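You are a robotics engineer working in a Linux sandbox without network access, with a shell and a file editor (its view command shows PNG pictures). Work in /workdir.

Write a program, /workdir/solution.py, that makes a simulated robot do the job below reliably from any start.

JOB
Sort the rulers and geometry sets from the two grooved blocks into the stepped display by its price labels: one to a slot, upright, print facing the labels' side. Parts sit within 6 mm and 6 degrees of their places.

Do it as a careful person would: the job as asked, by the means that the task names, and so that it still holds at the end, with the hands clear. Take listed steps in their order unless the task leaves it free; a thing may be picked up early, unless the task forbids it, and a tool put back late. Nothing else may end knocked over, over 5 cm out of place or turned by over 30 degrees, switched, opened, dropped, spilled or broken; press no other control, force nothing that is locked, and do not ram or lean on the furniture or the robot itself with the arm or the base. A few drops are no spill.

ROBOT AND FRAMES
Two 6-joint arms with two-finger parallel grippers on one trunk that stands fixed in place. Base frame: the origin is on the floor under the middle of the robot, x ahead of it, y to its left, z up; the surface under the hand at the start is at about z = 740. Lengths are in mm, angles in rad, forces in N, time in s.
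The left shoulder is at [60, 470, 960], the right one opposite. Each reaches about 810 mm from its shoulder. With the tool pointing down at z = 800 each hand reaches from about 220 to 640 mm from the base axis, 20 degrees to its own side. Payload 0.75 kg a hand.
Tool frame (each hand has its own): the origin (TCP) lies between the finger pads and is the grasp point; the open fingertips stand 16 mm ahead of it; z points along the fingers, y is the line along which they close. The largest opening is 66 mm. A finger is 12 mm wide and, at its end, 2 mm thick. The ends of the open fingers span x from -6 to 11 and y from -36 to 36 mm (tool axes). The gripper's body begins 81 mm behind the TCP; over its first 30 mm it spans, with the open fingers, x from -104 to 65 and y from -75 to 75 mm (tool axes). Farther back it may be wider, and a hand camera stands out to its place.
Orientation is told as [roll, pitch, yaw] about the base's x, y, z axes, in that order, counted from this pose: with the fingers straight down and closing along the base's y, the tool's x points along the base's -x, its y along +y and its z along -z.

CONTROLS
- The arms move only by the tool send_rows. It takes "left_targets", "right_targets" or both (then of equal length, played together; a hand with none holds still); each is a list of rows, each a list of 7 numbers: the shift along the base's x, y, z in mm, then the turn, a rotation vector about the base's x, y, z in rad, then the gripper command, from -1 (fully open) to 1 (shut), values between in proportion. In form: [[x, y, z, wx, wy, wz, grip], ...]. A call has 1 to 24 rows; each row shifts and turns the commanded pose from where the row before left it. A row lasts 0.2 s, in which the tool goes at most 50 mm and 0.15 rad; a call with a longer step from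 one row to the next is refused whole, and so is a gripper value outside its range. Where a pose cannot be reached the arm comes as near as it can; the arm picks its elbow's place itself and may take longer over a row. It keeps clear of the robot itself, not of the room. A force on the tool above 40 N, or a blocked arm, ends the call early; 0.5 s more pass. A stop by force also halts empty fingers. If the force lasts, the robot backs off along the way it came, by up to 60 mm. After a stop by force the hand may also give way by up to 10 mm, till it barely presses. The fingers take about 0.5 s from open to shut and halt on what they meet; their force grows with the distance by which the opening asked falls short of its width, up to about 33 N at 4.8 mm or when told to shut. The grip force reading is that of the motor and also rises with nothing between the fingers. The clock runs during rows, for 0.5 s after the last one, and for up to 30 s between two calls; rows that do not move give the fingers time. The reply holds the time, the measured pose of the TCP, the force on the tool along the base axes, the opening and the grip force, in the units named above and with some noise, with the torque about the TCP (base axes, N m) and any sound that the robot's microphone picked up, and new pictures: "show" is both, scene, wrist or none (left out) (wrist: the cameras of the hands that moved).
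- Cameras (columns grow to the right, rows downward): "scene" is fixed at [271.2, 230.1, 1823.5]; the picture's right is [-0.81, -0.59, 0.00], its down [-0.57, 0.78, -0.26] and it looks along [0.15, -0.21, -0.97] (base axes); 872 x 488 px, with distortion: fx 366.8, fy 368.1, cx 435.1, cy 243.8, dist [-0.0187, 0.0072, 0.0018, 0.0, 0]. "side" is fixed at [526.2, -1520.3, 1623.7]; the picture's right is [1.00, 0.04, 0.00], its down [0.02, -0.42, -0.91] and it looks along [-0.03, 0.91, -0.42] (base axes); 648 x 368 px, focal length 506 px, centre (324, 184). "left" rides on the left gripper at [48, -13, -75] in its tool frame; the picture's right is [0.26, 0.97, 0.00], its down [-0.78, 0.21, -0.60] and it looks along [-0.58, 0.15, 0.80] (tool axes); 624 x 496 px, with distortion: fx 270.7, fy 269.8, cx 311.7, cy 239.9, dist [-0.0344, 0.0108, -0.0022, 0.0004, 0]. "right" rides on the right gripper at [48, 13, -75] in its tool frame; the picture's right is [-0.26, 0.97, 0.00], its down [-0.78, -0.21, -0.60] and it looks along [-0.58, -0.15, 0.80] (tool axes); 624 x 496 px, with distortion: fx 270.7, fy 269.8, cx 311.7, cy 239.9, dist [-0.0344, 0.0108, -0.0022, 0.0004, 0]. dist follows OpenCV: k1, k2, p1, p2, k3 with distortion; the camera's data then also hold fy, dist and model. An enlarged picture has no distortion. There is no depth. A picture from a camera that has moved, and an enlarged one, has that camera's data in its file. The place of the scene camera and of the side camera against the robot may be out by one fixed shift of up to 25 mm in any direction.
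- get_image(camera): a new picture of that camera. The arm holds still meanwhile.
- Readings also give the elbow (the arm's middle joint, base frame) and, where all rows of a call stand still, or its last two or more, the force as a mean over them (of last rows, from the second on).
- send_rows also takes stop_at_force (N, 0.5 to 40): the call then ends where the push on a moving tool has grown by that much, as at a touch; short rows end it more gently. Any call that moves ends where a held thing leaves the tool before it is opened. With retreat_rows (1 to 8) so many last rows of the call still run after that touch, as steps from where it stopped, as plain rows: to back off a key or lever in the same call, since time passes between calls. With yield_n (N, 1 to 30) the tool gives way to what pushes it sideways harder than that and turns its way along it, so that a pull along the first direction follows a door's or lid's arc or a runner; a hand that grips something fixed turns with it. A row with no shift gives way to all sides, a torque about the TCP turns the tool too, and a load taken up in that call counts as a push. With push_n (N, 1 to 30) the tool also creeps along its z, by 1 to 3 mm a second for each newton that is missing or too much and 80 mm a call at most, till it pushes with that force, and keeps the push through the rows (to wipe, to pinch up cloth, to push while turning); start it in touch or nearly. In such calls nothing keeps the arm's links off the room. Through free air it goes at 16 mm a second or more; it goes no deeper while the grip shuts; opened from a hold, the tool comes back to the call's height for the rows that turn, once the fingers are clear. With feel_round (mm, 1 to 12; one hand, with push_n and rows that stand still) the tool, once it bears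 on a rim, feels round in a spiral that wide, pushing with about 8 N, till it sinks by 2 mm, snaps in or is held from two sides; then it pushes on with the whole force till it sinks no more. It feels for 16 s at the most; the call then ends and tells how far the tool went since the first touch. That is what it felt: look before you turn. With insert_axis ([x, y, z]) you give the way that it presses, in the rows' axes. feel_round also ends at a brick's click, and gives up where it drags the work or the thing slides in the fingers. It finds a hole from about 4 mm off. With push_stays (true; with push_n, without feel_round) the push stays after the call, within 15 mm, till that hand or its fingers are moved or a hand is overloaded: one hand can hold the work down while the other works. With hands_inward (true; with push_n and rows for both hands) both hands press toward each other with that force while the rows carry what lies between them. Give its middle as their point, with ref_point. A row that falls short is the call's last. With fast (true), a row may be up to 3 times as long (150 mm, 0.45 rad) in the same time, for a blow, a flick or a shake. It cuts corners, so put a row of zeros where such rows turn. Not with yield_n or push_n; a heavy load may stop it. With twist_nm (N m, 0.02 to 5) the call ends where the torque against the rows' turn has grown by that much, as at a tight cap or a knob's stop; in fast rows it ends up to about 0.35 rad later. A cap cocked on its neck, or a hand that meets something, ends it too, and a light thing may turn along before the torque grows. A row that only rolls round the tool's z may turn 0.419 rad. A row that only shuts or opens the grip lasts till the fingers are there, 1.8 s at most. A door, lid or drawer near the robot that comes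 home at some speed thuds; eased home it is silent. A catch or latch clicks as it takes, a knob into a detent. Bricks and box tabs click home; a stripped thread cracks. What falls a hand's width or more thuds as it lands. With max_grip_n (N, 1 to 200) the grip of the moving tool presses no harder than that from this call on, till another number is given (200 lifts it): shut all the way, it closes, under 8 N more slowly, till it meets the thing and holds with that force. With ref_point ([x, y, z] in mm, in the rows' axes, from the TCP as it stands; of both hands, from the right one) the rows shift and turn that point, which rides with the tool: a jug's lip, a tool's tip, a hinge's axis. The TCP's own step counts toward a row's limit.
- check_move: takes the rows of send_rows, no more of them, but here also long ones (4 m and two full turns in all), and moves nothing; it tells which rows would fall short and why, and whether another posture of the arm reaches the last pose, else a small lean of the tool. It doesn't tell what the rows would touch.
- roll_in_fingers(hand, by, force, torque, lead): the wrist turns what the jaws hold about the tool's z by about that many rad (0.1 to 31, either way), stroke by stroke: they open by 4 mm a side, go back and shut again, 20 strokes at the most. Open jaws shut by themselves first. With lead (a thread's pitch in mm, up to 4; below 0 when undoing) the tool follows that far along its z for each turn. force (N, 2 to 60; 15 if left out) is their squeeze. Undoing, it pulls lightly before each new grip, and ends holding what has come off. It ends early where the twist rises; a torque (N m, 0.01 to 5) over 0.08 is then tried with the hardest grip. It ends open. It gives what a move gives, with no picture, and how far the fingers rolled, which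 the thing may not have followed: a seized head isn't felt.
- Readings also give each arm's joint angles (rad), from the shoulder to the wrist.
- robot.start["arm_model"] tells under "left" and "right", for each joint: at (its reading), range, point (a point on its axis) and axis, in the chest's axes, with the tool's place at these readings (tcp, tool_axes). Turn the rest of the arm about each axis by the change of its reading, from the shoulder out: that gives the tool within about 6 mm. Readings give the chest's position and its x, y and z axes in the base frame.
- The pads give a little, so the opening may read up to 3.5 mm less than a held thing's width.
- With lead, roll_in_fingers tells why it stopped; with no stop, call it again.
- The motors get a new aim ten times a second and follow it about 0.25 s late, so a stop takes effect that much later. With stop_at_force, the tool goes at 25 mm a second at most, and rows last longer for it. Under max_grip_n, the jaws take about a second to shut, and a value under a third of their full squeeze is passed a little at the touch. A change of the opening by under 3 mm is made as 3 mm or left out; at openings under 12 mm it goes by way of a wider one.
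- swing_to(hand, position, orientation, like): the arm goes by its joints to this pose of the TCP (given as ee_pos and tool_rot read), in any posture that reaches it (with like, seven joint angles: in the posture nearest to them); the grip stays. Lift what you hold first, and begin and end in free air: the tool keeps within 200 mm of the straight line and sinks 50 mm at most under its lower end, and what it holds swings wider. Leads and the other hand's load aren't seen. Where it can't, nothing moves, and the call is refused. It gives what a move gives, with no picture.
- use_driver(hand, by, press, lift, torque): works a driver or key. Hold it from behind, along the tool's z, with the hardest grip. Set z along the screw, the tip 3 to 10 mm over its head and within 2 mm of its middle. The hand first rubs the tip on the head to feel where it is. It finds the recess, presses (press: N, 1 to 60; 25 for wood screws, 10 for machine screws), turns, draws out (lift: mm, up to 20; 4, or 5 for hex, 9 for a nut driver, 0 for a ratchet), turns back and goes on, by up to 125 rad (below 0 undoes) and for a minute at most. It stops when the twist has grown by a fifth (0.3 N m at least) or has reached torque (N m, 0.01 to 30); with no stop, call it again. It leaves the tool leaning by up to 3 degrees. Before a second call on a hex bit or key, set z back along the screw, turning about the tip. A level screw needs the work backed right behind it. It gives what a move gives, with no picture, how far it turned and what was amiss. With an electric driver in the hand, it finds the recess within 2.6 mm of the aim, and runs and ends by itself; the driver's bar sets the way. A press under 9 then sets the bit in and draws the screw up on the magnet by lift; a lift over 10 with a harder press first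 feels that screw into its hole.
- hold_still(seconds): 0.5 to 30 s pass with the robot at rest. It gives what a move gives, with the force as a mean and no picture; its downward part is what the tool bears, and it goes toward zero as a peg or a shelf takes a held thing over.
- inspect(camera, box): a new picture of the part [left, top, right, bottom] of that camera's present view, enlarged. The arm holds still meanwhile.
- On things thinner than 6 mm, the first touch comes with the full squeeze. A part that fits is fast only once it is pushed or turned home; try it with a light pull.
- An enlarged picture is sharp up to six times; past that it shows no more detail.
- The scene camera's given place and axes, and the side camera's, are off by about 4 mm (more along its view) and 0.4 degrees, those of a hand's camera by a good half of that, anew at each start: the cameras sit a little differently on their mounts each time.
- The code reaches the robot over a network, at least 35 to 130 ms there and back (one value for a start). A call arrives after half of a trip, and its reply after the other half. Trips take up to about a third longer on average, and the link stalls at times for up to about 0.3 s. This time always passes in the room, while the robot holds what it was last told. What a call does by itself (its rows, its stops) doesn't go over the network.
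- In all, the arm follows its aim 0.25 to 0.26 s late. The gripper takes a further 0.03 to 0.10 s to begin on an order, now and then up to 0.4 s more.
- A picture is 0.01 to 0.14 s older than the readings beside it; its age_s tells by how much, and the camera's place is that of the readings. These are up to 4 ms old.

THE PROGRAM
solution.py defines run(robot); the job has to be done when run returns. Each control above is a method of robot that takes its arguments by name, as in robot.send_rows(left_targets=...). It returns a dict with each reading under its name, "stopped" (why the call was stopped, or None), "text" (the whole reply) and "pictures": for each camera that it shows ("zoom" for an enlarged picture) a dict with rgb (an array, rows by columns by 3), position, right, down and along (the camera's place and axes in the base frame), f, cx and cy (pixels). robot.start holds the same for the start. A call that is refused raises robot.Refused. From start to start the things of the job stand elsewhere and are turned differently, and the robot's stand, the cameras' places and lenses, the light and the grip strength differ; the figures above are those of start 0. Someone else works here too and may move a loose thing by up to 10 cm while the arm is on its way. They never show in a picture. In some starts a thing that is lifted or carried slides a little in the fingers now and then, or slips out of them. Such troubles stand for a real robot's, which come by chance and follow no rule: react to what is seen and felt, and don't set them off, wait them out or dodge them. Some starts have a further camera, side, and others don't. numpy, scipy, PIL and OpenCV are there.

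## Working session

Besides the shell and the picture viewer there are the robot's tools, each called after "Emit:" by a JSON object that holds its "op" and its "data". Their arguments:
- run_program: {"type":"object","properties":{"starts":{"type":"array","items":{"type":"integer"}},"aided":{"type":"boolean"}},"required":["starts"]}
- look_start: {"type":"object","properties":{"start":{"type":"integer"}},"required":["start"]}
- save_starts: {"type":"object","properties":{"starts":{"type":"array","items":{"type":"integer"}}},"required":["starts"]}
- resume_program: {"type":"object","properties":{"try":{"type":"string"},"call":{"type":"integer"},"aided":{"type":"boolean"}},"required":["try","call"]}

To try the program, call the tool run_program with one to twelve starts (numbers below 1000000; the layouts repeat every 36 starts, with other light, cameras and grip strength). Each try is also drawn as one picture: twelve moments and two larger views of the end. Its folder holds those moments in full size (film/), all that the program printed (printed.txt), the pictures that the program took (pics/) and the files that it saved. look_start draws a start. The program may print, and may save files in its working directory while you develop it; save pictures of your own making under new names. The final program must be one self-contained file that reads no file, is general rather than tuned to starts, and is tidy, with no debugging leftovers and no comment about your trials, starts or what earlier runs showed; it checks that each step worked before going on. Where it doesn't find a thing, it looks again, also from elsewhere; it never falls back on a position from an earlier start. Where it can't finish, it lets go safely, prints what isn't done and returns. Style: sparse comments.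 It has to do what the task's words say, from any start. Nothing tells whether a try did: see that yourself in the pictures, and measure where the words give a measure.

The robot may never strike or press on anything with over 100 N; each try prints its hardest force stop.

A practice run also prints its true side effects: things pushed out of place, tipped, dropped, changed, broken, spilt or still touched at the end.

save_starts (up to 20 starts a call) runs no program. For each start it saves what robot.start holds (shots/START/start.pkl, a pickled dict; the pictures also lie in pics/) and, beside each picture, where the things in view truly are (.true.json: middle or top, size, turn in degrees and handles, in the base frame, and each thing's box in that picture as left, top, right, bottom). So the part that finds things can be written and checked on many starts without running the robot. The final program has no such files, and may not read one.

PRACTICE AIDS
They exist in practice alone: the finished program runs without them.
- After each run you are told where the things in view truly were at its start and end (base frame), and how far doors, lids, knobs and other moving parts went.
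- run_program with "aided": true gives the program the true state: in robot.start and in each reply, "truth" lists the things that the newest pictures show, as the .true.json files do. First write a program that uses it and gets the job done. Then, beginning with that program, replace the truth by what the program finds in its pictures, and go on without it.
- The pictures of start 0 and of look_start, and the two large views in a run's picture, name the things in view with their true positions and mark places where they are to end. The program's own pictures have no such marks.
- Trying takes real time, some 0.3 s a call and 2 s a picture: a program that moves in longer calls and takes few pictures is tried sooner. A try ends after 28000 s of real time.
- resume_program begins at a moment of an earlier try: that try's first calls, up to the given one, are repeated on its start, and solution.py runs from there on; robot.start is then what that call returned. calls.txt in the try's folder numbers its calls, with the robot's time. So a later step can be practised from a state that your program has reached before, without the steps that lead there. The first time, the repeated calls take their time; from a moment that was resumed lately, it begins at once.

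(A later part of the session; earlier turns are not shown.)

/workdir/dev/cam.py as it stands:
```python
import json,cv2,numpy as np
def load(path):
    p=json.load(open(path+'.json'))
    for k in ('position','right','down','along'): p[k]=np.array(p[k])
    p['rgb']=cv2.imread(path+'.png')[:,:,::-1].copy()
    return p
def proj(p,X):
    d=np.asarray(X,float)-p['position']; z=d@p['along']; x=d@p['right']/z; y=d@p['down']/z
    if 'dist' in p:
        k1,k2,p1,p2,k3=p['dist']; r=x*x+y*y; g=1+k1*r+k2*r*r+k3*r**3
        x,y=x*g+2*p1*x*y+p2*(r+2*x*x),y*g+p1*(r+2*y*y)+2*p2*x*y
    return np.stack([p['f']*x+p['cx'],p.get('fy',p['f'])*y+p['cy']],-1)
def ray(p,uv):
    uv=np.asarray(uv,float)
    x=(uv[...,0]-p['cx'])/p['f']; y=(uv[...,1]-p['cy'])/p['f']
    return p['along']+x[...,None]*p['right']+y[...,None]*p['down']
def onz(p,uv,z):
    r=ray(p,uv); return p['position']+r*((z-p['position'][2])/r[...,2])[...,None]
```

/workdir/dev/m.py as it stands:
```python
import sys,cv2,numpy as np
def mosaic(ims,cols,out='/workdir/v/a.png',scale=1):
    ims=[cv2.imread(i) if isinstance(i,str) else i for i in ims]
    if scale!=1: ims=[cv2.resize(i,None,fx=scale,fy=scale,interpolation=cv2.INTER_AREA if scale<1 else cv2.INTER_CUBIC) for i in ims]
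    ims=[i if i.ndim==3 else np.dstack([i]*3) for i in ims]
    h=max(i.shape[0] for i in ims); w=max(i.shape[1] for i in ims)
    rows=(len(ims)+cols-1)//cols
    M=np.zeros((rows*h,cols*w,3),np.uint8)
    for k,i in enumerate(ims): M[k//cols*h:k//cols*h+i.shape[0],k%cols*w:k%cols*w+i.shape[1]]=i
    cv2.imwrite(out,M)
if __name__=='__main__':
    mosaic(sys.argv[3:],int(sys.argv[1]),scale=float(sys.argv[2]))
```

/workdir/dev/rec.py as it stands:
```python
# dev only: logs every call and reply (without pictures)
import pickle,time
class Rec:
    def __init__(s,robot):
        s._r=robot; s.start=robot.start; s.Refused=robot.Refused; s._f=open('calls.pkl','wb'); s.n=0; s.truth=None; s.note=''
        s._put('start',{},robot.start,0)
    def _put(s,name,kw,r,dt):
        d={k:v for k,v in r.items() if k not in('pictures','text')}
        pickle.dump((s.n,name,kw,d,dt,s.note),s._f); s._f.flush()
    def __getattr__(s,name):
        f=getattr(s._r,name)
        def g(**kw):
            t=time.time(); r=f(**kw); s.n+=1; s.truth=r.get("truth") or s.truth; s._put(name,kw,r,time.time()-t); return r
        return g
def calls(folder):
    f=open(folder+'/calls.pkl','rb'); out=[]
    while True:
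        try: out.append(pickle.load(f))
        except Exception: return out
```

```bash
cd /workdir/dev; awk '$1>=93 && $1<=130' ../runs/018_start44/log.txt | cut -c1-130; cat > t38.py <<'E'
from lib import *
from rec import calls
f,a,b,h=sys.argv[1],int(sys.argv[2]),int(sys.argv[3]),sys.argv[4]
for n,name,kw,r,dt,note in calls(f)[a:b+1]:
    if name!='send_rows': print(n,name); continue
    rows=np.array(list(kw.values())[0]); print(n,list(kw)[0][0],len(rows),rows[:,:3].sum(0).round(1),(rows[:,3:6].sum(0)*1e3).round(),round(rows[-1,6],2),'|',np.array(r[h+'_ee_pos']),np.array(r[h+'_tool_rot']),r[h+'_opening'],r[h+'_gripper_force'],np.array(r[h+'_force']),'STOP' if r['stopped'] else '')
E
python t38.py ../runs/018_start44 95 130 left
```

```text
93 drive left 2 [-0.2  0.6  1.6] [-0. -9. 11. -1. -6.  1.] 23 32
94 drive left 2 [0.5 0.4 3.5] [ 0. -9.  6. -4. -3.  3.] 24 57
95 drive left 1 [0.8 0.5 3.5] [-2. -3. -5.  3.  6.  1.] 24 71
96 drive left 1 [0.9 0.4 3.4] [-1. -3. -5. -1.  5.  2.] 24 81
97 drive left 1 [1.1 0.5 3.1] [-1. -7.  3. -2. -3.  2.] 24 100
98 drive left 1 [1.  0.4 3.2] [-0. -3. -5. -3.  5.  2.] 24 97
99 wall 18.8
99 haul 0.0 [ -3.9  -1.  -13.7   7.6  21.1  -6. ] [-3.7  3.8 18.4]
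100 haul 0.01 [ -9.2  -0.3 -13.8  18.2  37.4  12.1] [ 26.5 -10.9  16.6]
101 haul 0.04 [-12.5   0.  -14.1  24.   46.9  16.3] [17.2 -4.5 14.1]
102 haul 0.12 [-12.4   0.2 -14.2  22.   45.7  11.5] [26.1 -9.6 14.3]
103 haul 0.2 [-12.6   0.5 -14.5  20.   41.5   9.8] [ 26.2 -11.   15.5]
104 haul 0.27 [-13.4   0.9 -14.8  23.1  41.9   8.4] [ 27.7 -11.5  15.9]
105 haul 0.36 [-12.5   1.3 -15.2  28.3  42.3   1.8] [27.8 -9.3 12.6]
106 haul 0.44 [-12.3   2.  -15.6  28.5  44.5  -2.6] [ 25.5 -11.   16.6]
107 haul 0.5 [-14.    3.1 -16.1  28.7  46.7  -2.7] [ 24.6 -10.9  16.9]
108 haul 0.57 [-14.5   3.6 -16.6  33.7  50.2  -2.7] [19.  -8.6 15.2]
109 haul 0.65 [-14.5   3.6 -17.2  40.7  53.8  -5.9] [14.1 -5.3 17.4]
110 haul 0.69 [-17.3   4.1 -18.1  42.2  52.    1. ] [20.4 -8.5 15.3]
111 haul 0.78 [-16.2   4.  -18.8  42.3  53.8  -5.8] [ 22.9 -10.3  18.4]
112 haul 0.85 [-17.3   4.1 -19.7  42.6  53.7  -3.7] [ 25.5 -10.7  20.6]
113 haul 0.91 [-18.    4.3 -20.5  42.7  55.4  -4.6] [ 24.5 -10.6  19.8]
114 haul 0.97 [-19.5   4.6 -21.4  45.7  57.6  -2.5] [ 24.1 -11.1  19.7]
115 haul 1.02 [-19.2   4.8 -22.4  49.1  57.7  -7.5] [24.9 -9.7 21.3]
118 drive left 2 [ -3.    0.5 -11. ] [-3. 20.  3. 15. -3. -5.] -19 -31
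119 drive left 2 [ -2.    1.2 -16.4] [ -1.  39. -11.   2.   8.  -2.] -24 -71
120 drive left 2 [ -3.4   0.8 -26.4] [ 3. 54. -3. -2. -7.  6.] -24 -139
121 STOPPED stopped in row 1 (left hand): the force on the tool passed its limit at 40 N (the readings are from after the stop); t
122 drive left 1 [ -3.4   2.1 -27.5] [-1. 55. -1.  3. -8. -0.] -19 -100
123 STOPPED stopped in row 1 (left hand): the force on the tool passed its limit at 40 N (the readings are from after the stop); t
124 drive left 1 [ -3.8   1.6 -28.2] [ 0. 56. -1.  2. -7.  4.] -19 -98
125 STOPPED stopped in row 2 (left hand): the force on the tool passed its limit at 40 N (the readings are from after the stop); t
126 STOPPED stopped in row 5 (left hand): the force on the tool passed its limit at 40 N (the readings are from after the stop); t
127 STOPPED stopped in row 4 (left hand): the force on the tool passed its limit at 40 N (the readings are from after the stop); t
128 STOPPED stopped in row 4 (left hand): the force on the tool passed its limit at 40 N (the readings are from after the stop); t
128 TROUBLE Trouble('the left arm is held up') 
95 l 1 [ 0.3  2.8 -3.5] [ 1. 10.  4.] 0.33 | [569.  195.1 829. ] [-0.    0.02 -1.67] 20.1 0.0 [-27.5  15.    9.5] 
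96 l 1 [-3.1 -0.6 -5.8] [10.  6. -8.] 0.33 | [569.1 195.  828.9] [-0.    0.02 -1.68] 19.9 0.1 [-25.3  15.1  11.8] 
97 l 1 [-1.5 -1.2 -3.4] [-3.  5. -2.] 0.33 | [569.3 195.1 828.6] [ 0.    0.02 -1.68] 19.6 0.1 [13.  -4.9 20.9] 
98 l 1 [ 0.2 -1.2  0. ] [-1.  2. -2.] 0.33 | [569.2 195.  828.7] [-0.    0.02 -1.68] 19.9 0.2 [-24.3  15.1  15.3] 
99 l 2 [0. 0. 0.] [0. 0. 0.] 1.0 | [569.6 195.  828.6] [-0.    0.02 -1.68] 18.8 21.5 [-3.7  3.8 18.4] 
100 l 2 [-5.9  0.9 -0.1] [ 0.  0. 23.] 1.0 | [569.  195.2 828.6] [ 0.02  0.01 -1.67] 18.8 21.0 [ 26.5 -10.9  16.6] 
101 l 2 [-5.9  0.7 -0.1] [10. 16. 20.] 1.0 | [566.3 195.6 828.8] [ 0.01  0.01 -1.66] 18.8 21.2 [17.2 -4.5 14.1] 
102 l 2 [-5.9  0.7 -0.2] [ 6. 10. 14.] 1.0 | [560.3 196.2 828.8] [-0.    0.02 -1.64] 18.8 20.7 [26.1 -9.6 14.3] 
103 l 2 [-5.9  1.  -0.2] [-2. -1. 18.] 1.0 | [554.5 196.9 828.9] [-0.01  0.02 -1.62] 18.8 21.4 [ 26.2 -11.   15.5] 
104 l 2 [-5.9  1.2 -0.3] [-2. -4. 20.] 1.0 | [549.4 197.7 828.8] [ 0.    0.02 -1.6 ] 18.8 21.4 [ 27.7 -11.5  15.9] 
105 l 2 [-5.9  1.1 -0.4] [ 3.  1. 18.] 1.0 | [542.6 198.5 828.9] [ 0.    0.01 -1.57] 18.8 21.2 [27.8 -9.3 12.6] 
106 l 2 [-5.8  1.3 -0.5] [ 5.  1. 19.] 1.0 | [536.6 199.1 828.8] [ 0.    0.02 -1.55] 18.8 20.8 [ 25.5 -11.   16.6] 
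107 l 2 [-5.8  1.6 -0.5] [ 0.  3. 18.] 1.0 | [532.5 199.7 828.9] [ 0.    0.02 -1.53] 18.8 21.4 [ 24.6 -10.9  16.9] 
108 l 2 [-5.8  1.6 -0.6] [ 0.  2. 15.] 1.0 | [527.2 200.8 828.8] [ 0.    0.01 -1.52] 18.8 21.1 [19.  -8.6 15.2] 
109 l 2 [-5.8  1.3 -0.6] [ 5.  4. 20.] 1.0 | [521.4 202.1 828.8] [ 0.    0.01 -1.49] 18.6 20.8 [14.1 -5.3 17.4] 
110 l 2 [-5.9  0.8 -0.7] [ 7.  4. 19.] 1.0 | [518.3 202.4 829. ] [-0.    0.02 -1.48] 18.8 20.6 [20.4 -8.5 15.3] 
111 l 2 [-5.8  1.  -0.8] [ 2. -2. 19.] 1.0 | [511.4 203.5 829. ] [ 0.    0.02 -1.46] 18.8 20.6 [ 22.9 -10.3  18.4] 
112 l 2 [-5.8  0.9 -0.9] [ 0.  2. 19.] 1.0 | [506.6 204.4 829. ] [ 0.    0.02 -1.44] 18.8 21.0 [ 25.5 -10.7  20.6] 
113 l 2 [-5.8  0.7 -0.9] [ 0.  0. 20.] 1.0 | [501.5 204.9 828.9] [ 0.    0.02 -1.42] 18.8 20.8 [ 24.5 -10.6  19.8] 
114 l 2 [-5.8  1.  -0.9] [ 0.  2. 18.] 1.0 | [497.2 205.6 828.9] [ 0.    0.02 -1.4 ] 18.8 20.8 [ 24.1 -11.1  19.7] 
115 l 2 [-3.4  0.5 -1. ] [3. 2. 9.] 1.0 | [493.5 205.9 829. ] [ 0.    0.02 -1.39] 18.8 21.2 [24.9 -9.7 21.3] 
116 l 2 [19.2 -4.8 22.4] [-49. -58.   8.] 1.0 | [493.1 205.7 829. ] [-0.01  0.01 -1.39] 18.8 20.5 [-16.1   9.1   4.6] 
117 l 2 [0. 0. 0.] [0. 0. 0.] 0.33 | [493.  205.4 829.1] [-0.    0.01 -1.39] 22.0 1.1 [-0.3  1.8 -2. ] 
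118 l 2 [ 3.9 -0.2 24.8] [-10. -19.   4.] 0.33 | [490.2 206.  831.4] [-0.03  0.01 -1.38] 22.0 0.7 [-18.6  10.8 -11.9] 
119 l 2 [ 1.9 -1.  24.5] [  2. -25.  -6.] 0.33 | [491.3 206.8 839.3] [-0.03  0.03 -1.39] 22.0 0.1 [ -5.2   1.9 -18.9] 
120 l 2 [ 2.9 -1.6 32.6] [-18. -34.   1.] 0.33 | [490.1 206.5 842.7] [-0.04  0.04 -1.39] 22.0 0.6 [ 14.3 -10.7 -31.2] 
121 l 1 [ 1.1  1.7 23.9] [-24. -27.   3.] 0.33 | [490.3 207.1 843.1] [-0.04  0.05 -1.38] 21.7 0.1 [ 1.6  1.5 -4.2] STOP
122 l 1 [ 4.2 -1.  34. ] [-39. -52.  -5.] 0.33 | [490.1 207.8 841.6] [-0.04  0.04 -1.39] 22.0 0.8 [ 26.9 -18.  -19.7] 
123 l 1 [ 2.  -3.3 27.4] [-20. -42.  -7.] 0.33 | [489.7 207.4 841.3] [-0.04  0.04 -1.38] 21.9 0.2 [-4.3  5.3 -5.2] STOP
124 l 1 [ 2.6 -2.1 35.8] [-26. -53. -13.] 0.33 | [489.7 207.3 840.9] [-0.04  0.04 -1.38] 21.9 0.5 [ 24.9 -14.4 -19.9] 
125 l 15 [-368.3   30.   249.9] [-23. -65. 535.] 0.33 | [486.5 207.4 840.5] [-0.05  0.05 -1.38] 21.9 0.0 [ 1.7 -1.4 -4.2] STOP
126 l 16 [-365.5   28.6  259.7] [-32. -90. 525.] 0.33 | [469.1 201.5 846.3] [-0.08  0.1  -1.34] 22.0 1.0 [-15.8  10.   -8.4] STOP
127 l 15 [-348.1   34.5  253.9] [ -57. -139.  479.] 0.33 | [449.7 194.8 851.1] [-0.1   0.15 -1.3 ] 22.0 0.9 [-15.2  12.2 -11.6] STOP
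128 l 14 [-328.7   41.2  249.1] [ -90. -185.  429.] 0.33 | [430.9 187.2 850.2] [-0.1   0.18 -1.25] 22.0 0.4 [-16.4  10.6  -9.3] STOP
129 l 2 [0. 0. 0.] [0. 0. 0.] 0.33 | [432.3 187.6 850.3] [-0.1   0.18 -1.25] 21.9 0.2 [-17.4  13.6 -10.1] 
130 r 2 [0. 0. 0.] [0. 0. 0.] 0.33 | [432.6 187.7 850.2] [-0.1   0.18 -1.25] 21.9 0.0 [-17.   12.3  -9.4] 
```

View /workdir/runs/018_start44/film.png

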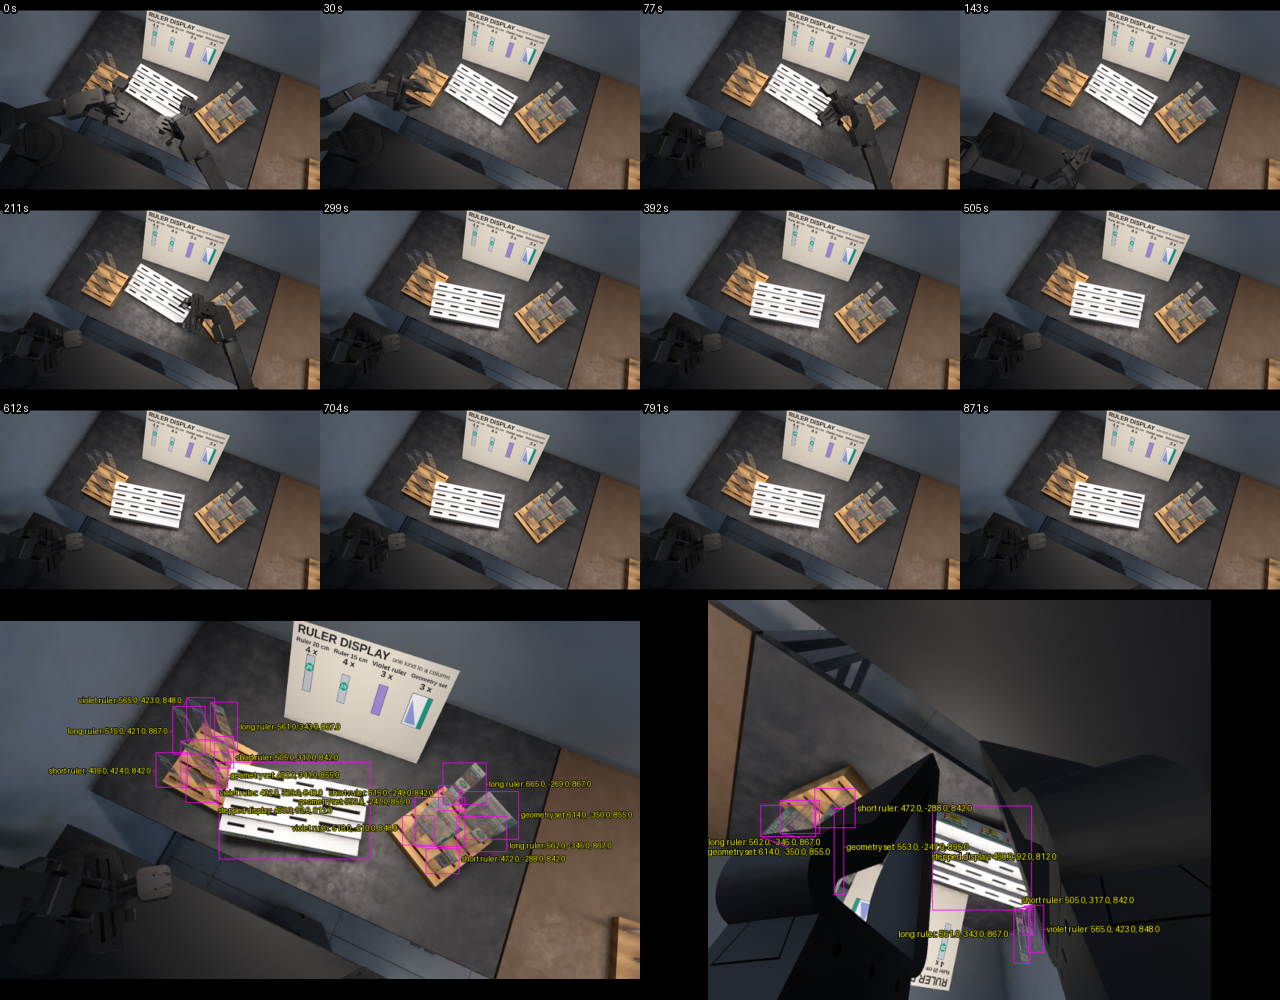

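```bash
cd /workdir/dev; echo == 57; grep -v 'drive\|surprise' ../runs/018_start57/log.txt | cut -c1-150 | head -50;  echo == 74; grep -B1 STOPPED ../runs/018_start74/log.txt | sed 's/: the force on.*measured one//' | cut -c1-140; echo == 42; grep -B3 -A3 TROUBLE ../runs/018_start42/log.txt | cut -c1-140; echo == 39;  grep -B1 STOPPED ../runs/018_start39/log.txt | cut -c1-190
```

```text
== 57
6 match scene display True 28.1 (1.0, 347)
7 match scene left block True 24.0 (0.7857142857142857, 198)
8 match scene right block True 23.1 (0.6736401673640168, 161)
9 calibrate left 309 34.9
11 match left display True 33.7 (0.9936102236421726, 311)
11 calibrate left 268 15.7
14 match left display True 9.9 (0.9725609756097561, 319)
14 calibrate left 282 4.4
16 match left display True 3.1 (0.9972972972972973, 369)
16 calibrate left 300 2.6
18 match left display True 2.3 (1.0, 341)
18 calibrate left 290 2.0
20 match left display True 1.7 (1.0, 345)
20 calibrate left 312 1.8
22 match left display True 1.0 (1.0, 319)
22 calibrate left 276 1.4
24 calibrate right 137 33.4
26 match right display True 25.4 (0.9940476190476191, 334)
26 calibrate right 140 15.2
28 match right display True 8.8 (1.0, 312)
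28 calibrate right 149 6.5
30 match right display True 5.4 (1.0, 345)
30 calibrate right 141 3.7
32 match right display True 3.7 (1.0, 309)
32 calibrate right 169 3.1
35 match right display True 3.1 (0.9971751412429378, 353)
35 calibrate right 142 1.8
37 match right display True 1.4 (0.9974093264248705, 385)
37 calibrate right 151 1.3
40 match scene display True 1.8 (1.0, 347)
41 match scene left block True 1.9 (0.7936507936507936, 200)
42 match scene right block True 2.0 (0.702928870292887, 168)
44 match left left block True 2.6 (0.5674603174603174, 143)
46 match left left block True 1.4 (0.6042553191489362, 142)
49 match left left block True 1.0 (0.5857740585774058, 140)
51 match left left block True 1.1 (0.5952380952380952, 150)
53 match left left block True 1.4 (0.8075313807531381, 193)
55 match left left block True 1.0 (0.6835443037974683, 162)
58 match left right block True 2.1 (0.7280334728033473, 174)
62 match left right block True 1.2 (0.6736401673640168, 161)
66 match right right block True 1.5 (0.652, 163)
69 match right right block True 2.1 (0.7567567567567568, 168)
72 match right right block False 1.9 None
72 confirm right block ['scene', 'left']
73 match scene right block True 1.2 (0.7153284671532847, 98)
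73 TROUBLE Blocked('the right arm has no free way back') 
77 match scene left block True 1.2 (0.7936507936507936, 200)
78 match scene right block True 1.1 (0.6956521739130435, 96)
80 match left left block True 0.7 (0.5617529880478087, 141)
83 match left left block True 0.6 (0.6708860759493671, 106)
== 74
837 drive right 2 [ 0.9 -0.   3.9] [ -3.   8. -26.   6.  14.   0.] -19 -11
838 STOPPED stopped in row 2 (right hand) [5.7 3.5 1.4] 0.0
--
843 settle [ 0.  -1.9  9.2]
844 STOPPED stopped in row 2 (right hand) [16.8 15.6  9.5] 0.0
--
849 drive right 1 [0.7 0.3 5.9] [ -0.   5. -27.  -3.  14.   1.] -19 9
850 STOPPED stopped in row 1 (right hand) [19.6 17.2  7.2] 0.0
851 drive right 1 [ 0.1 -0.3 10.3] [ -0.   2. -34.  -5.  22.   4.] -19 21
852 STOPPED stopped in row 1 (right hand) [16.  13.   7.7] 0.0
--
857 drive right 1 [-0.3  0.1  6.2] [ -1.   0. -19.   2.  13.  -1.] -19 -2
858 STOPPED stopped in row 1 (right hand) [17.5 15.6  7.4] 0.0
--
859 settle [ 0.5 -0.8 12.4]
860 STOPPED stopped in row 2 (right hand) [14.9 13.9  6.9] 0.0
--
874 foot [0.8 2.8 5. ] 0.0
875 STOPPED stopped in row 2 (right hand) [ 0.7  0.7 -0.4] 0.0
--
879 drive right 2 [ 1.1 -0.1 14.1] [ -0.   0. -39.  -8.  17.   8.] -19 -7
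880 STOPPED stopped in row 1 (right hand) [5.9 5.  2.4] 0.0
--
883 drive right 2 [1.1 0.9 0. ] [ -2.  17. -31.   3.  16.   2.] 21 49
884 STOPPED stopped in row 2 (right hand) [15.8 15.2  6.3] 0.0
--
885 settle [ 0.9  0.9 -0.2]
886 STOPPED stopped in row 2 (right hand) [-24.8 -22.3  -2.3] 0.0
--
894 drive right 2 [0.6 1.9 4.5] [  2.  10. -31.  -6.  11.   9.] -19 -18
895 STOPPED stopped in row 1 (right hand) [18.1 15.6  6.9] 0.0
--
898 drive right 1 [-1.5 -0.4 -3.1] [ 1. -1.  7. -2.  4.  2.] -19 -10
899 STOPPED stopped in row 2 (right hand) [19.5 16.7  6.5] 0.0
--
900 foot [-1.4 -2.   8.1] 0.0
901 STOPPED stopped in row 2 (right hand) [15.3 14.4  6.9] 0.0
--
911 drive right 2 [ 1.5 -0.   4.9] [ -1.  11. -35.  -7.  20.  10.] -19 -20
912 STOPPED stopped in row 1 (right hand) [10.7 10.1  5.3] 0.0
--
914 drive right 1 [ 0.   0.8 -2.5] [  1.   8. -10.  -3.   6.   2.] -19 -20
915 STOPPED stopped in row 2 (right hand) [13.1 11.4  6.2] 0.0
== 42
722 drive left 2 [ 0.6  0.  -0.2] [-1. -1. -1. -3. -3.  1.] -10 -14
723 drive left 2 [-1.7  0.6  1.4] [ 1. -4.  2. -0.  2.  3.] -19 -15
724 drive left 2 [-0.5  0.4  2.5] [-0. -3. -5. -3.  0.  4.] -19 -15
724 TROUBLE the long ruler is not between the fingers
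724 CHAIN ['R75/-95f', 'L-75/-18']
726 drive left 28 [-4.4  2.8  7.1] [ 21.   1. -25.  -8.  39.  -4.] -19 -16
727 drive right 2 [-0.   0.3 -2.6] [ 2.  3.  2. -5. -3.  2.] 19 24
== 39
119 drive right 2 [  0.7  -2.7 -12.5] [ -4.  29. -21.   4.  19. -17.] -19 -20
120 STOPPED stopped in row 2 (right hand): the force on the tool passed its limit at 40 N (the readings are from after the stop); the commanded pose is now the measured one [11.5 20.7  5.4] 
--
123 drive right 1 [ -2.7  -2.8 -34.9] [  0.  65. -20.   5.  12.   0.] -24 -124
124 STOPPED stopped in row 1 (right hand): the arm was blocked (hand on something outside); the commanded pose is now the measured one [ 7.  14.3  2.7] 21.9
```

```bash
cd /workdir/dev; wc -l p[0-9]_*.py; cat p1_geom.py
```

```text
   365 p1_geom.py
   359 p2_vision.py
   220 p3_print.py
   256 p4_motion.py
   169 p5_world.py
   358 p6_plan.py
   291 p7_look.py
   391 p8_job.py
  2409 total
"""Sorts rulers and geometry sets from two grooved blocks into the stepped display."""
import copy
import functools
import itertools
from dataclasses import dataclass

import cv2
import numpy as np
from scipy.ndimage import gaussian_filter1d
from scipy.optimize import least_squares
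from scipy.spatial.transform import Rotation

# ---------------------------------------------------------------- the things

TABLE = 740.0
UP = np.array([0.0, 0.0, 1.0])

# An item's frame: origin in the middle of its foot, z up, print toward -y.
SIZES = {'long ruler': (38, 3, 236), 'short ruler': (36, 3, 186),
         'violet ruler': (40, 3, 198), 'geometry set': (94, 4, 212)}

# The display's frame: origin under its middle, labels toward -y.
DISPLAY_HALF = (180.0, 84.0)
STEP_Y = (-63.0, -21.0, 21.0, 63.0)
STEP_Z = (52.0, 67.0, 82.0, 97.0)
COLUMNS = ((-140.0, 22.0, 4.0), (-64.0, 21.0, 4.0), (12.0, 23.0, 4.0), (116.0, 50.0, 4.7))
SLOTS = [(c, r) for c in range(4) for r in range(4) if r > 0 or c < 2]
SLOT_DEPTH = 44.0

BLOCK_HALF = (95.0, 100.0)
BLOCK_TOP = 45.0
GROOVE_Y = (-78.0, -26.0, 26.0, 78.0)
GROOVE_HALF = (87.0, 3.0)
GROOVE_DEPTH = 36.0
SIGN_HALF, SIGN_LEAN = 210.0, 0.29

# ---------------------------------------------------------------- poses


def unit(v):
    v = np.asarray(v, float)
    return v / np.linalg.norm(v, axis=-1, keepdims=True)


def about(axis, angle):
    angle = np.asarray(angle, float)
    i, j = (axis + 1) % 3, (axis + 2) % 3
    R = np.zeros(angle.shape + (3, 3))
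    R[..., axis, axis] = 1
    R[..., i, i] = R[..., j, j] = np.cos(angle)
    R[..., j, i] = np.sin(angle)
    R[..., i, j] = -R[..., j, i]
    return R


def turn(vector):
    return Rotation.from_rotvec(vector).as_matrix()


def turn_vector(R):
    return Rotation.from_matrix(R).as_rotvec()


def pose(p=(0, 0, 0), R=np.eye(3)):
    p, R = np.asarray(p, float), np.asarray(R, float)
    T = np.zeros(np.broadcast_shapes(p.shape[:-1], R.shape[:-2]) + (4, 4))
    T[..., :3, :3], T[..., :3, 3], T[..., 3, 3] = R, p, 1
    return T


def inverse(T):
    R = np.swapaxes(T[..., :3, :3], -1, -2)
    return pose(-(R @ T[..., :3, 3:])[..., 0], R)


def apply(T, points):
    points = np.asarray(points, float)
    shift = T[..., :3, 3] if points.ndim == 1 else T[..., None, :3, 3]
    return points @ np.swapaxes(T[..., :3, :3], -1, -2) + shift


def shifted(T, shift):
    return pose(T[..., :3, 3] + shift, T[..., :3, :3])


def nudged(T, x):
    return T @ pose(x[:3], turn(x[3:6]))


def on_table(x, y, yaw):
    return pose([x, y, TABLE], about(2, yaw))


def yaw_of(T):
    return np.arctan2(T[1, 0], T[0, 0])


def gap(A, B):
    return np.linalg.norm(A[:3, 3] - B[:3, 3]), np.linalg.norm(turn_vector(A[:3, :3] @ B[:3, :3].T))


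def step_between(A, B):
    return np.r_[B[:3, 3] - A[:3, 3], turn_vector(B[:3, :3] @ A[:3, :3].T)]


def between(A, B, fractions):
    f = np.asarray(fractions, float)[:, None]
    R = turn(f * turn_vector(B[:3, :3] @ A[:3, :3].T)) @ A[:3, :3]
    return pose(A[:3, 3] + f * (B[:3, 3] - A[:3, 3]), R)


def shape_of(thing):
    return thing.split()[-1]


def footprint(shape, T):
    a, b = DISPLAY_HALF if shape == 'display' else BLOCK_HALF
    return apply(T, [[-a, -b, 0], [a, -b, 0], [a, b, 0], [-a, b, 0]])


def slot_mouth(slot):
    return np.array([COLUMNS[slot[0]][0], STEP_Y[slot[1]], STEP_Z[slot[1]]])


# ---------------------------------------------------------------- the arms

HANDS = ('left', 'right')
SIDE = {'left': 1.0, 'right': -1.0}
OTHER = {'left': 'right', 'right': 'left'}
TOOL_DOWN = np.diag([-1.0, 1.0, -1.0])
UPPER_ARM = np.array([59.55, 0.0, 300.0])
FOREARM, HAND_LENGTH = 300.0, 199.75
# The wrist always stays bent the same way, so that each pose has one posture.
LOW = np.array([-1.75, -1.3, 0.52, -2.95, 0.25, -2.95])
HIGH = np.array([1.75, 1.18, 2.75, 2.95, 2.1, 2.95])


def shoulder(hand):
    return np.array([60.0, 470.0 * SIDE[hand], 960.0])


def links(hand, q):
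    s = -SIDE[hand]
    upper = about(2, s * q[..., 0]) @ about(1, q[..., 1])
    fore = upper @ about(1, q[..., 2])
    tool = fore @ about(2, s * q[..., 3]) @ about(1, q[..., 4]) @ about(2, s * q[..., 5])
    elbow = shoulder(hand) + upper @ UPPER_ARM
    wrist = elbow + FOREARM * fore[..., 2]
    return elbow, wrist, pose(wrist + HAND_LENGTH * tool[..., 2], tool)


def forward(hand, q):
    return links(hand, np.asarray(q, float))[2]


def posture(hand, T):
    """Joint angles for tool poses, and whether they lie within the limits."""
    s, upper = -SIDE[hand], np.linalg.norm(UPPER_ARM)
    w = T[..., :3, 3] - HAND_LENGTH * T[..., :3, 2] - shoulder(hand)
    azimuth, d = np.arctan2(w[..., 1], w[..., 0]), np.linalg.norm(w, axis=-1)
    crook = np.arctan2(UPPER_ARM[0], UPPER_ARM[2])
    bend = np.arccos(np.clip((d * d - upper ** 2 - FOREARM ** 2) / (2 * upper * FOREARM), -1, 1))
    lean = (np.arctan2(np.hypot(w[..., 0], w[..., 1]), w[..., 2]) - crook
            - np.arctan2(FOREARM * np.sin(bend), upper + FOREARM * np.cos(bend)))
    M = np.swapaxes(about(2, azimuth) @ about(1, lean + bend + crook), -1, -2) @ T[..., :3, :3]
    q = np.stack([s * azimuth, lean, bend + crook, s * np.arctan2(M[..., 1, 2], M[..., 0, 2]),
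                  np.arccos(np.clip(M[..., 2, 2], -1, 1)), s * np.arctan2(M[..., 2, 1], -M[..., 2, 0])], -1)
    return q, ((q >= LOW) & (q <= HIGH)).all(-1)


def stretch(hand, T):
    return np.linalg.norm(T[..., :3, 3] - HAND_LENGTH * T[..., :3, 2] - shoulder(hand), axis=-1)


CAMERA_MOUNT = {'left': pose([47.65, -12.6, -74.9], turn([-0.5439, -0.4184, 1.2642])),
                'right': pose([47.75, 12.6, -75.8], turn([-0.4482, -0.5824, 1.7596]))}


# ---------------------------------------------------------------- bodies, as balls (x, y, z, radius) and boxes

FINGER = np.array([[2, 0.5, 12, 4.5], [-3, 3, 2, 5], [6, 3, 2, 5], [-6, 5.5, -10, 7], [9, 5.5, -10, 7],
                   [-9, 10, -24, 9], [13, 10, -24, 9], [-13, 14, -40, 11], [1, 14, -40, 11], [15, 14, -40, 11],
                   [-15, 16, -58, 12], [0, 16, -58, 12], [14, 16, -58, 12]], float)
GRIPPER = np.array([[2, y, -88, 22] for y in (-58, -35, -12, 12, 35, 58)]
                   + [[-12, 0, -115, 28], [0, 0, -150, 34], [0, 0, -195, 38], [-50, 0, -122, 16],
                      [-95, 0, -114, 28], [-78, 0, -122, 28], [30, 0, -86, 14]], float)


def body_balls(hand):
    return np.vstack([GRIPPER, [[49, -13 * SIDE[hand], -78, 15]]])


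def hand_balls(hand, opening):
    finger = FINGER + [0, opening / 2, 0, 0]
    return np.vstack([finger, finger * [1, -1, 1, 1], body_balls(hand)])


def item_balls(kind, T):
    width, thick, height = SIZES[kind]
    x, z = np.meshgrid(np.linspace(2 - width / 2, width / 2 - 2, 2 + width // 40),
                       np.linspace(2, height - 2, 12))
    return np.c_[apply(T, np.c_[x.ravel(), np.zeros(x.size), z.ravel()]), np.full(x.size, thick / 2 + 0.5)]


def arm_balls(hand, q, carried):
    """Centres (poses x balls x 3) and radii of an arm with the balls that ride on its tool."""
    elbow, wrist, T = links(hand, np.atleast_2d(q))
    f = np.linspace(0, 0.85, 6)[:, None]
    fore = elbow[:, None] + f * (wrist - elbow)[:, None]
    upper = shoulder(hand) + f[::2] * (elbow - shoulder(hand))[:, None]
    return (np.concatenate([apply(T, carried[:, :3]), fore, upper], 1),
            np.r_[carried[:, 3], np.full(6, 38.0), np.full(3, 62.0)])


def box(T, centre, half):
    return T @ pose(centre), np.asarray(half, float)


def item_box(kind, T, grow=0.0):
    size = np.array(SIZES[kind], float)
    return box(T, [0, 0, size[2] / 2], size / 2 + [0, grow, 0])


def display_boxes(T):
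    return [box(T, [0, y, z / 2], [DISPLAY_HALF[0], 21, z / 2]) for y, z in zip(STEP_Y, STEP_Z)]


def block_box(T):
    return box(T, [0, 0, BLOCK_TOP / 2], [*BLOCK_HALF, BLOCK_TOP / 2])


def box_gaps(centres, radii, boxes):
    """Least distance from each set of balls to each box (poses x boxes)."""
    into = inverse(np.array([b[0] for b in boxes])).astype(np.float32)
    half = np.array([b[1] for b in boxes], np.float32)
    n, m = centres.shape[:2]
    flat = centres.reshape(-1, 3).astype(np.float32)
    over = [np.abs(flat @ into[:, k, :3].T + into[:, k, 3]) - half[:, k] for k in range(3)]
    d = np.sqrt(sum(np.maximum(o, 0) ** 2 for o in over))
    return (d.reshape(n, m, -1) - radii[None, :, None].astype(np.float32)).min(1)


def ball_gaps(centres, radii, others, other_radii):
    a, b = centres.astype(np.float32), others.astype(np.float32)
    square = (a * a).sum(-1)[..., None] + (b * b).sum(-1)[..., None, :] - 2 * a @ np.swapaxes(b, -1, -2)
    return (np.sqrt(np.maximum(square, 0)) - radii[:, None] - other_radii).min((-1, -2))


class Space:
    """What one arm, with its load, has to keep clear of."""

    def __init__(self, hand, carried, boxes, other=None):
        self.hand, self.carried, self.boxes, self.other = hand, carried, boxes, other

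    def clearance(self, q):
        centres, radii = arm_balls(self.hand, q, self.carried)
        clear = box_gaps(centres[:, :-3], radii[:-3], self.boxes).min(1)
        if self.other is not None:
            clear = np.minimum(clear, ball_gaps(centres, radii, *self.other) - 8)
        n = len(self.carried)
        ahead = self.carried[:, 2] > -140
        own = ball_gaps(centres[:, :n][:, ahead], radii[:n][ahead], centres[:, n:], radii[n:])
        return np.where(own < 0, own, np.minimum(clear, own + 25))

    def clearance_at(self, T):
        q, ok = posture(self.hand, T.reshape(-1, 4, 4))
        clear = np.full(len(q), -100.0)
        if ok.any():
            clear[ok] = self.clearance(q[ok])
        return clear


# ---------------------------------------------------------------- paths

LEVER = np.array([550.0, 550.0, 450.0, 300.0, 350.0, 220.0])


def joint_line(a, b, spacing):
    n = int(np.ceil(np.linalg.norm((b - a) * LEVER) / spacing)) + 1
    return np.linspace(a, b, max(n, 2))


def free_path(space, start, goal, margin, rng, tries=700):
    """Corners of a path in joint space, by two trees that grow toward each other."""
    def run(a, b):
        line = joint_line(a, b, 22)
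        blocked = np.flatnonzero(space.clearance(line[1:]) < margin)
        return (b, True) if not len(blocked) else (line[max(blocked[0] - 1, 0)], False)

    def grow(tree, target, limit):
        nodes, parents = tree
        far = np.linalg.norm((np.array(nodes) - target) * LEVER, axis=1)
        k = int(far.argmin())
        q, whole = run(nodes[k], nodes[k] + (target - nodes[k]) * min(1, limit / max(far[k], 1e-6)))
        if not whole and np.linalg.norm((q - nodes[k]) * LEVER) < 20:
            return None, False
        nodes.append(q)
        parents.append(k)
        return q, whole

    def branch(tree):
        k, out = len(tree[0]) - 1, []
        while k >= 0:
            out.append(tree[0][k])
            k = tree[1][k]
        return out

    if run(start, goal)[1]:
        return [start, goal]
    trees = [([start], [-1]), ([goal], [-1])]
    for k in range(tries):
        a, b = trees[k % 2], trees[1 - k % 2]
        near = (start, goal, (start + goal) / 2)[rng.integers(3)]
        target = np.clip(near + rng.normal(size=6) * rng.uniform(60, 450) / LEVER, LOW, HIGH)
        q, _ = grow(a, target, 450)
        if q is not None and grow(b, q, np.inf)[1]:
            path = branch(trees[0])[::-1] + branch(trees[1])[1:]
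            break
    else:
        return None
    for _ in range(30):
        if len(path) < 3:
            break
        i, j = np.sort(rng.choice(len(path) - 1, 2, replace=False))
        a = path[i] + (path[i + 1] - path[i]) * rng.choice([0, rng.random()])
        b = path[j + 1] + (path[j] - path[j + 1]) * rng.choice([0, rng.random()])
        if run(a, b)[1]:
            path = path[:i + 1] + [a, b] + path[j + 1:]
            path = [q for k, q in enumerate(path) if k == 0 or np.abs(q - path[k - 1]).max() > 1e-6]
    return path


def way_out(space, q, margin, rng):
    """Postures that lead from a tight place to one with the given margin."""
    path, clear = [q], space.clearance(q)[0]
    floor = min(clear - 1.5, 0.6 * margin)
    while clear < margin + 1 and len(path) < 60:
        T = forward(space.hand, path[-1])
        ways = unit(np.vstack([UP, -T[:3, 2], unit(rng.normal(size=(40, 3))) + 0.2 * UP]))
        steps = np.arange(1, 11) * 7.0
        poses = shifted(T, ways[:, None] * steps[:, None])
        qs, _ = posture(space.hand, poses)
        c = space.clearance_at(poses).reshape(len(ways), -1)
        c[np.abs(np.diff(qs, axis=1, prepend=np.broadcast_to(path[-1], (len(ways), 1, 6)))).max(-1) > 0.3] = -100
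        open_so_far = np.minimum.accumulate(c, axis=1) >= floor
        gain = np.where(open_so_far, np.minimum(c, margin + 2) - 0.03 * steps, -100)
        i, j = np.unravel_index(gain.argmax(), gain.shape)
        if gain[i, j] == -100 or c[i, j] < clear + 0.3:
            break
        path.extend(qs[i, :j + 1])
        clear = c[i, j]
    return path, clear


def route(space, start, goal, rng, margin=28.0):
    """Dense postures from start to goal, or None."""
    for wanted in (margin, 0.7 * margin, 0.5 * margin):
        (head, a), (tail, b) = way_out(space, start, wanted, rng), way_out(space, goal, wanted, rng)
        middle = free_path(space, head[-1], tail[-1], min(wanted, a - 0.5, b - 0.5), rng)
        if middle is not None and min(a, b) > 4:
            corners = head[:-1] + middle + tail[-2::-1]
            return np.vstack([start] + [joint_line(p, q, 8)[1:] for p, q in zip(corners, corners[1:])])
    return None
```

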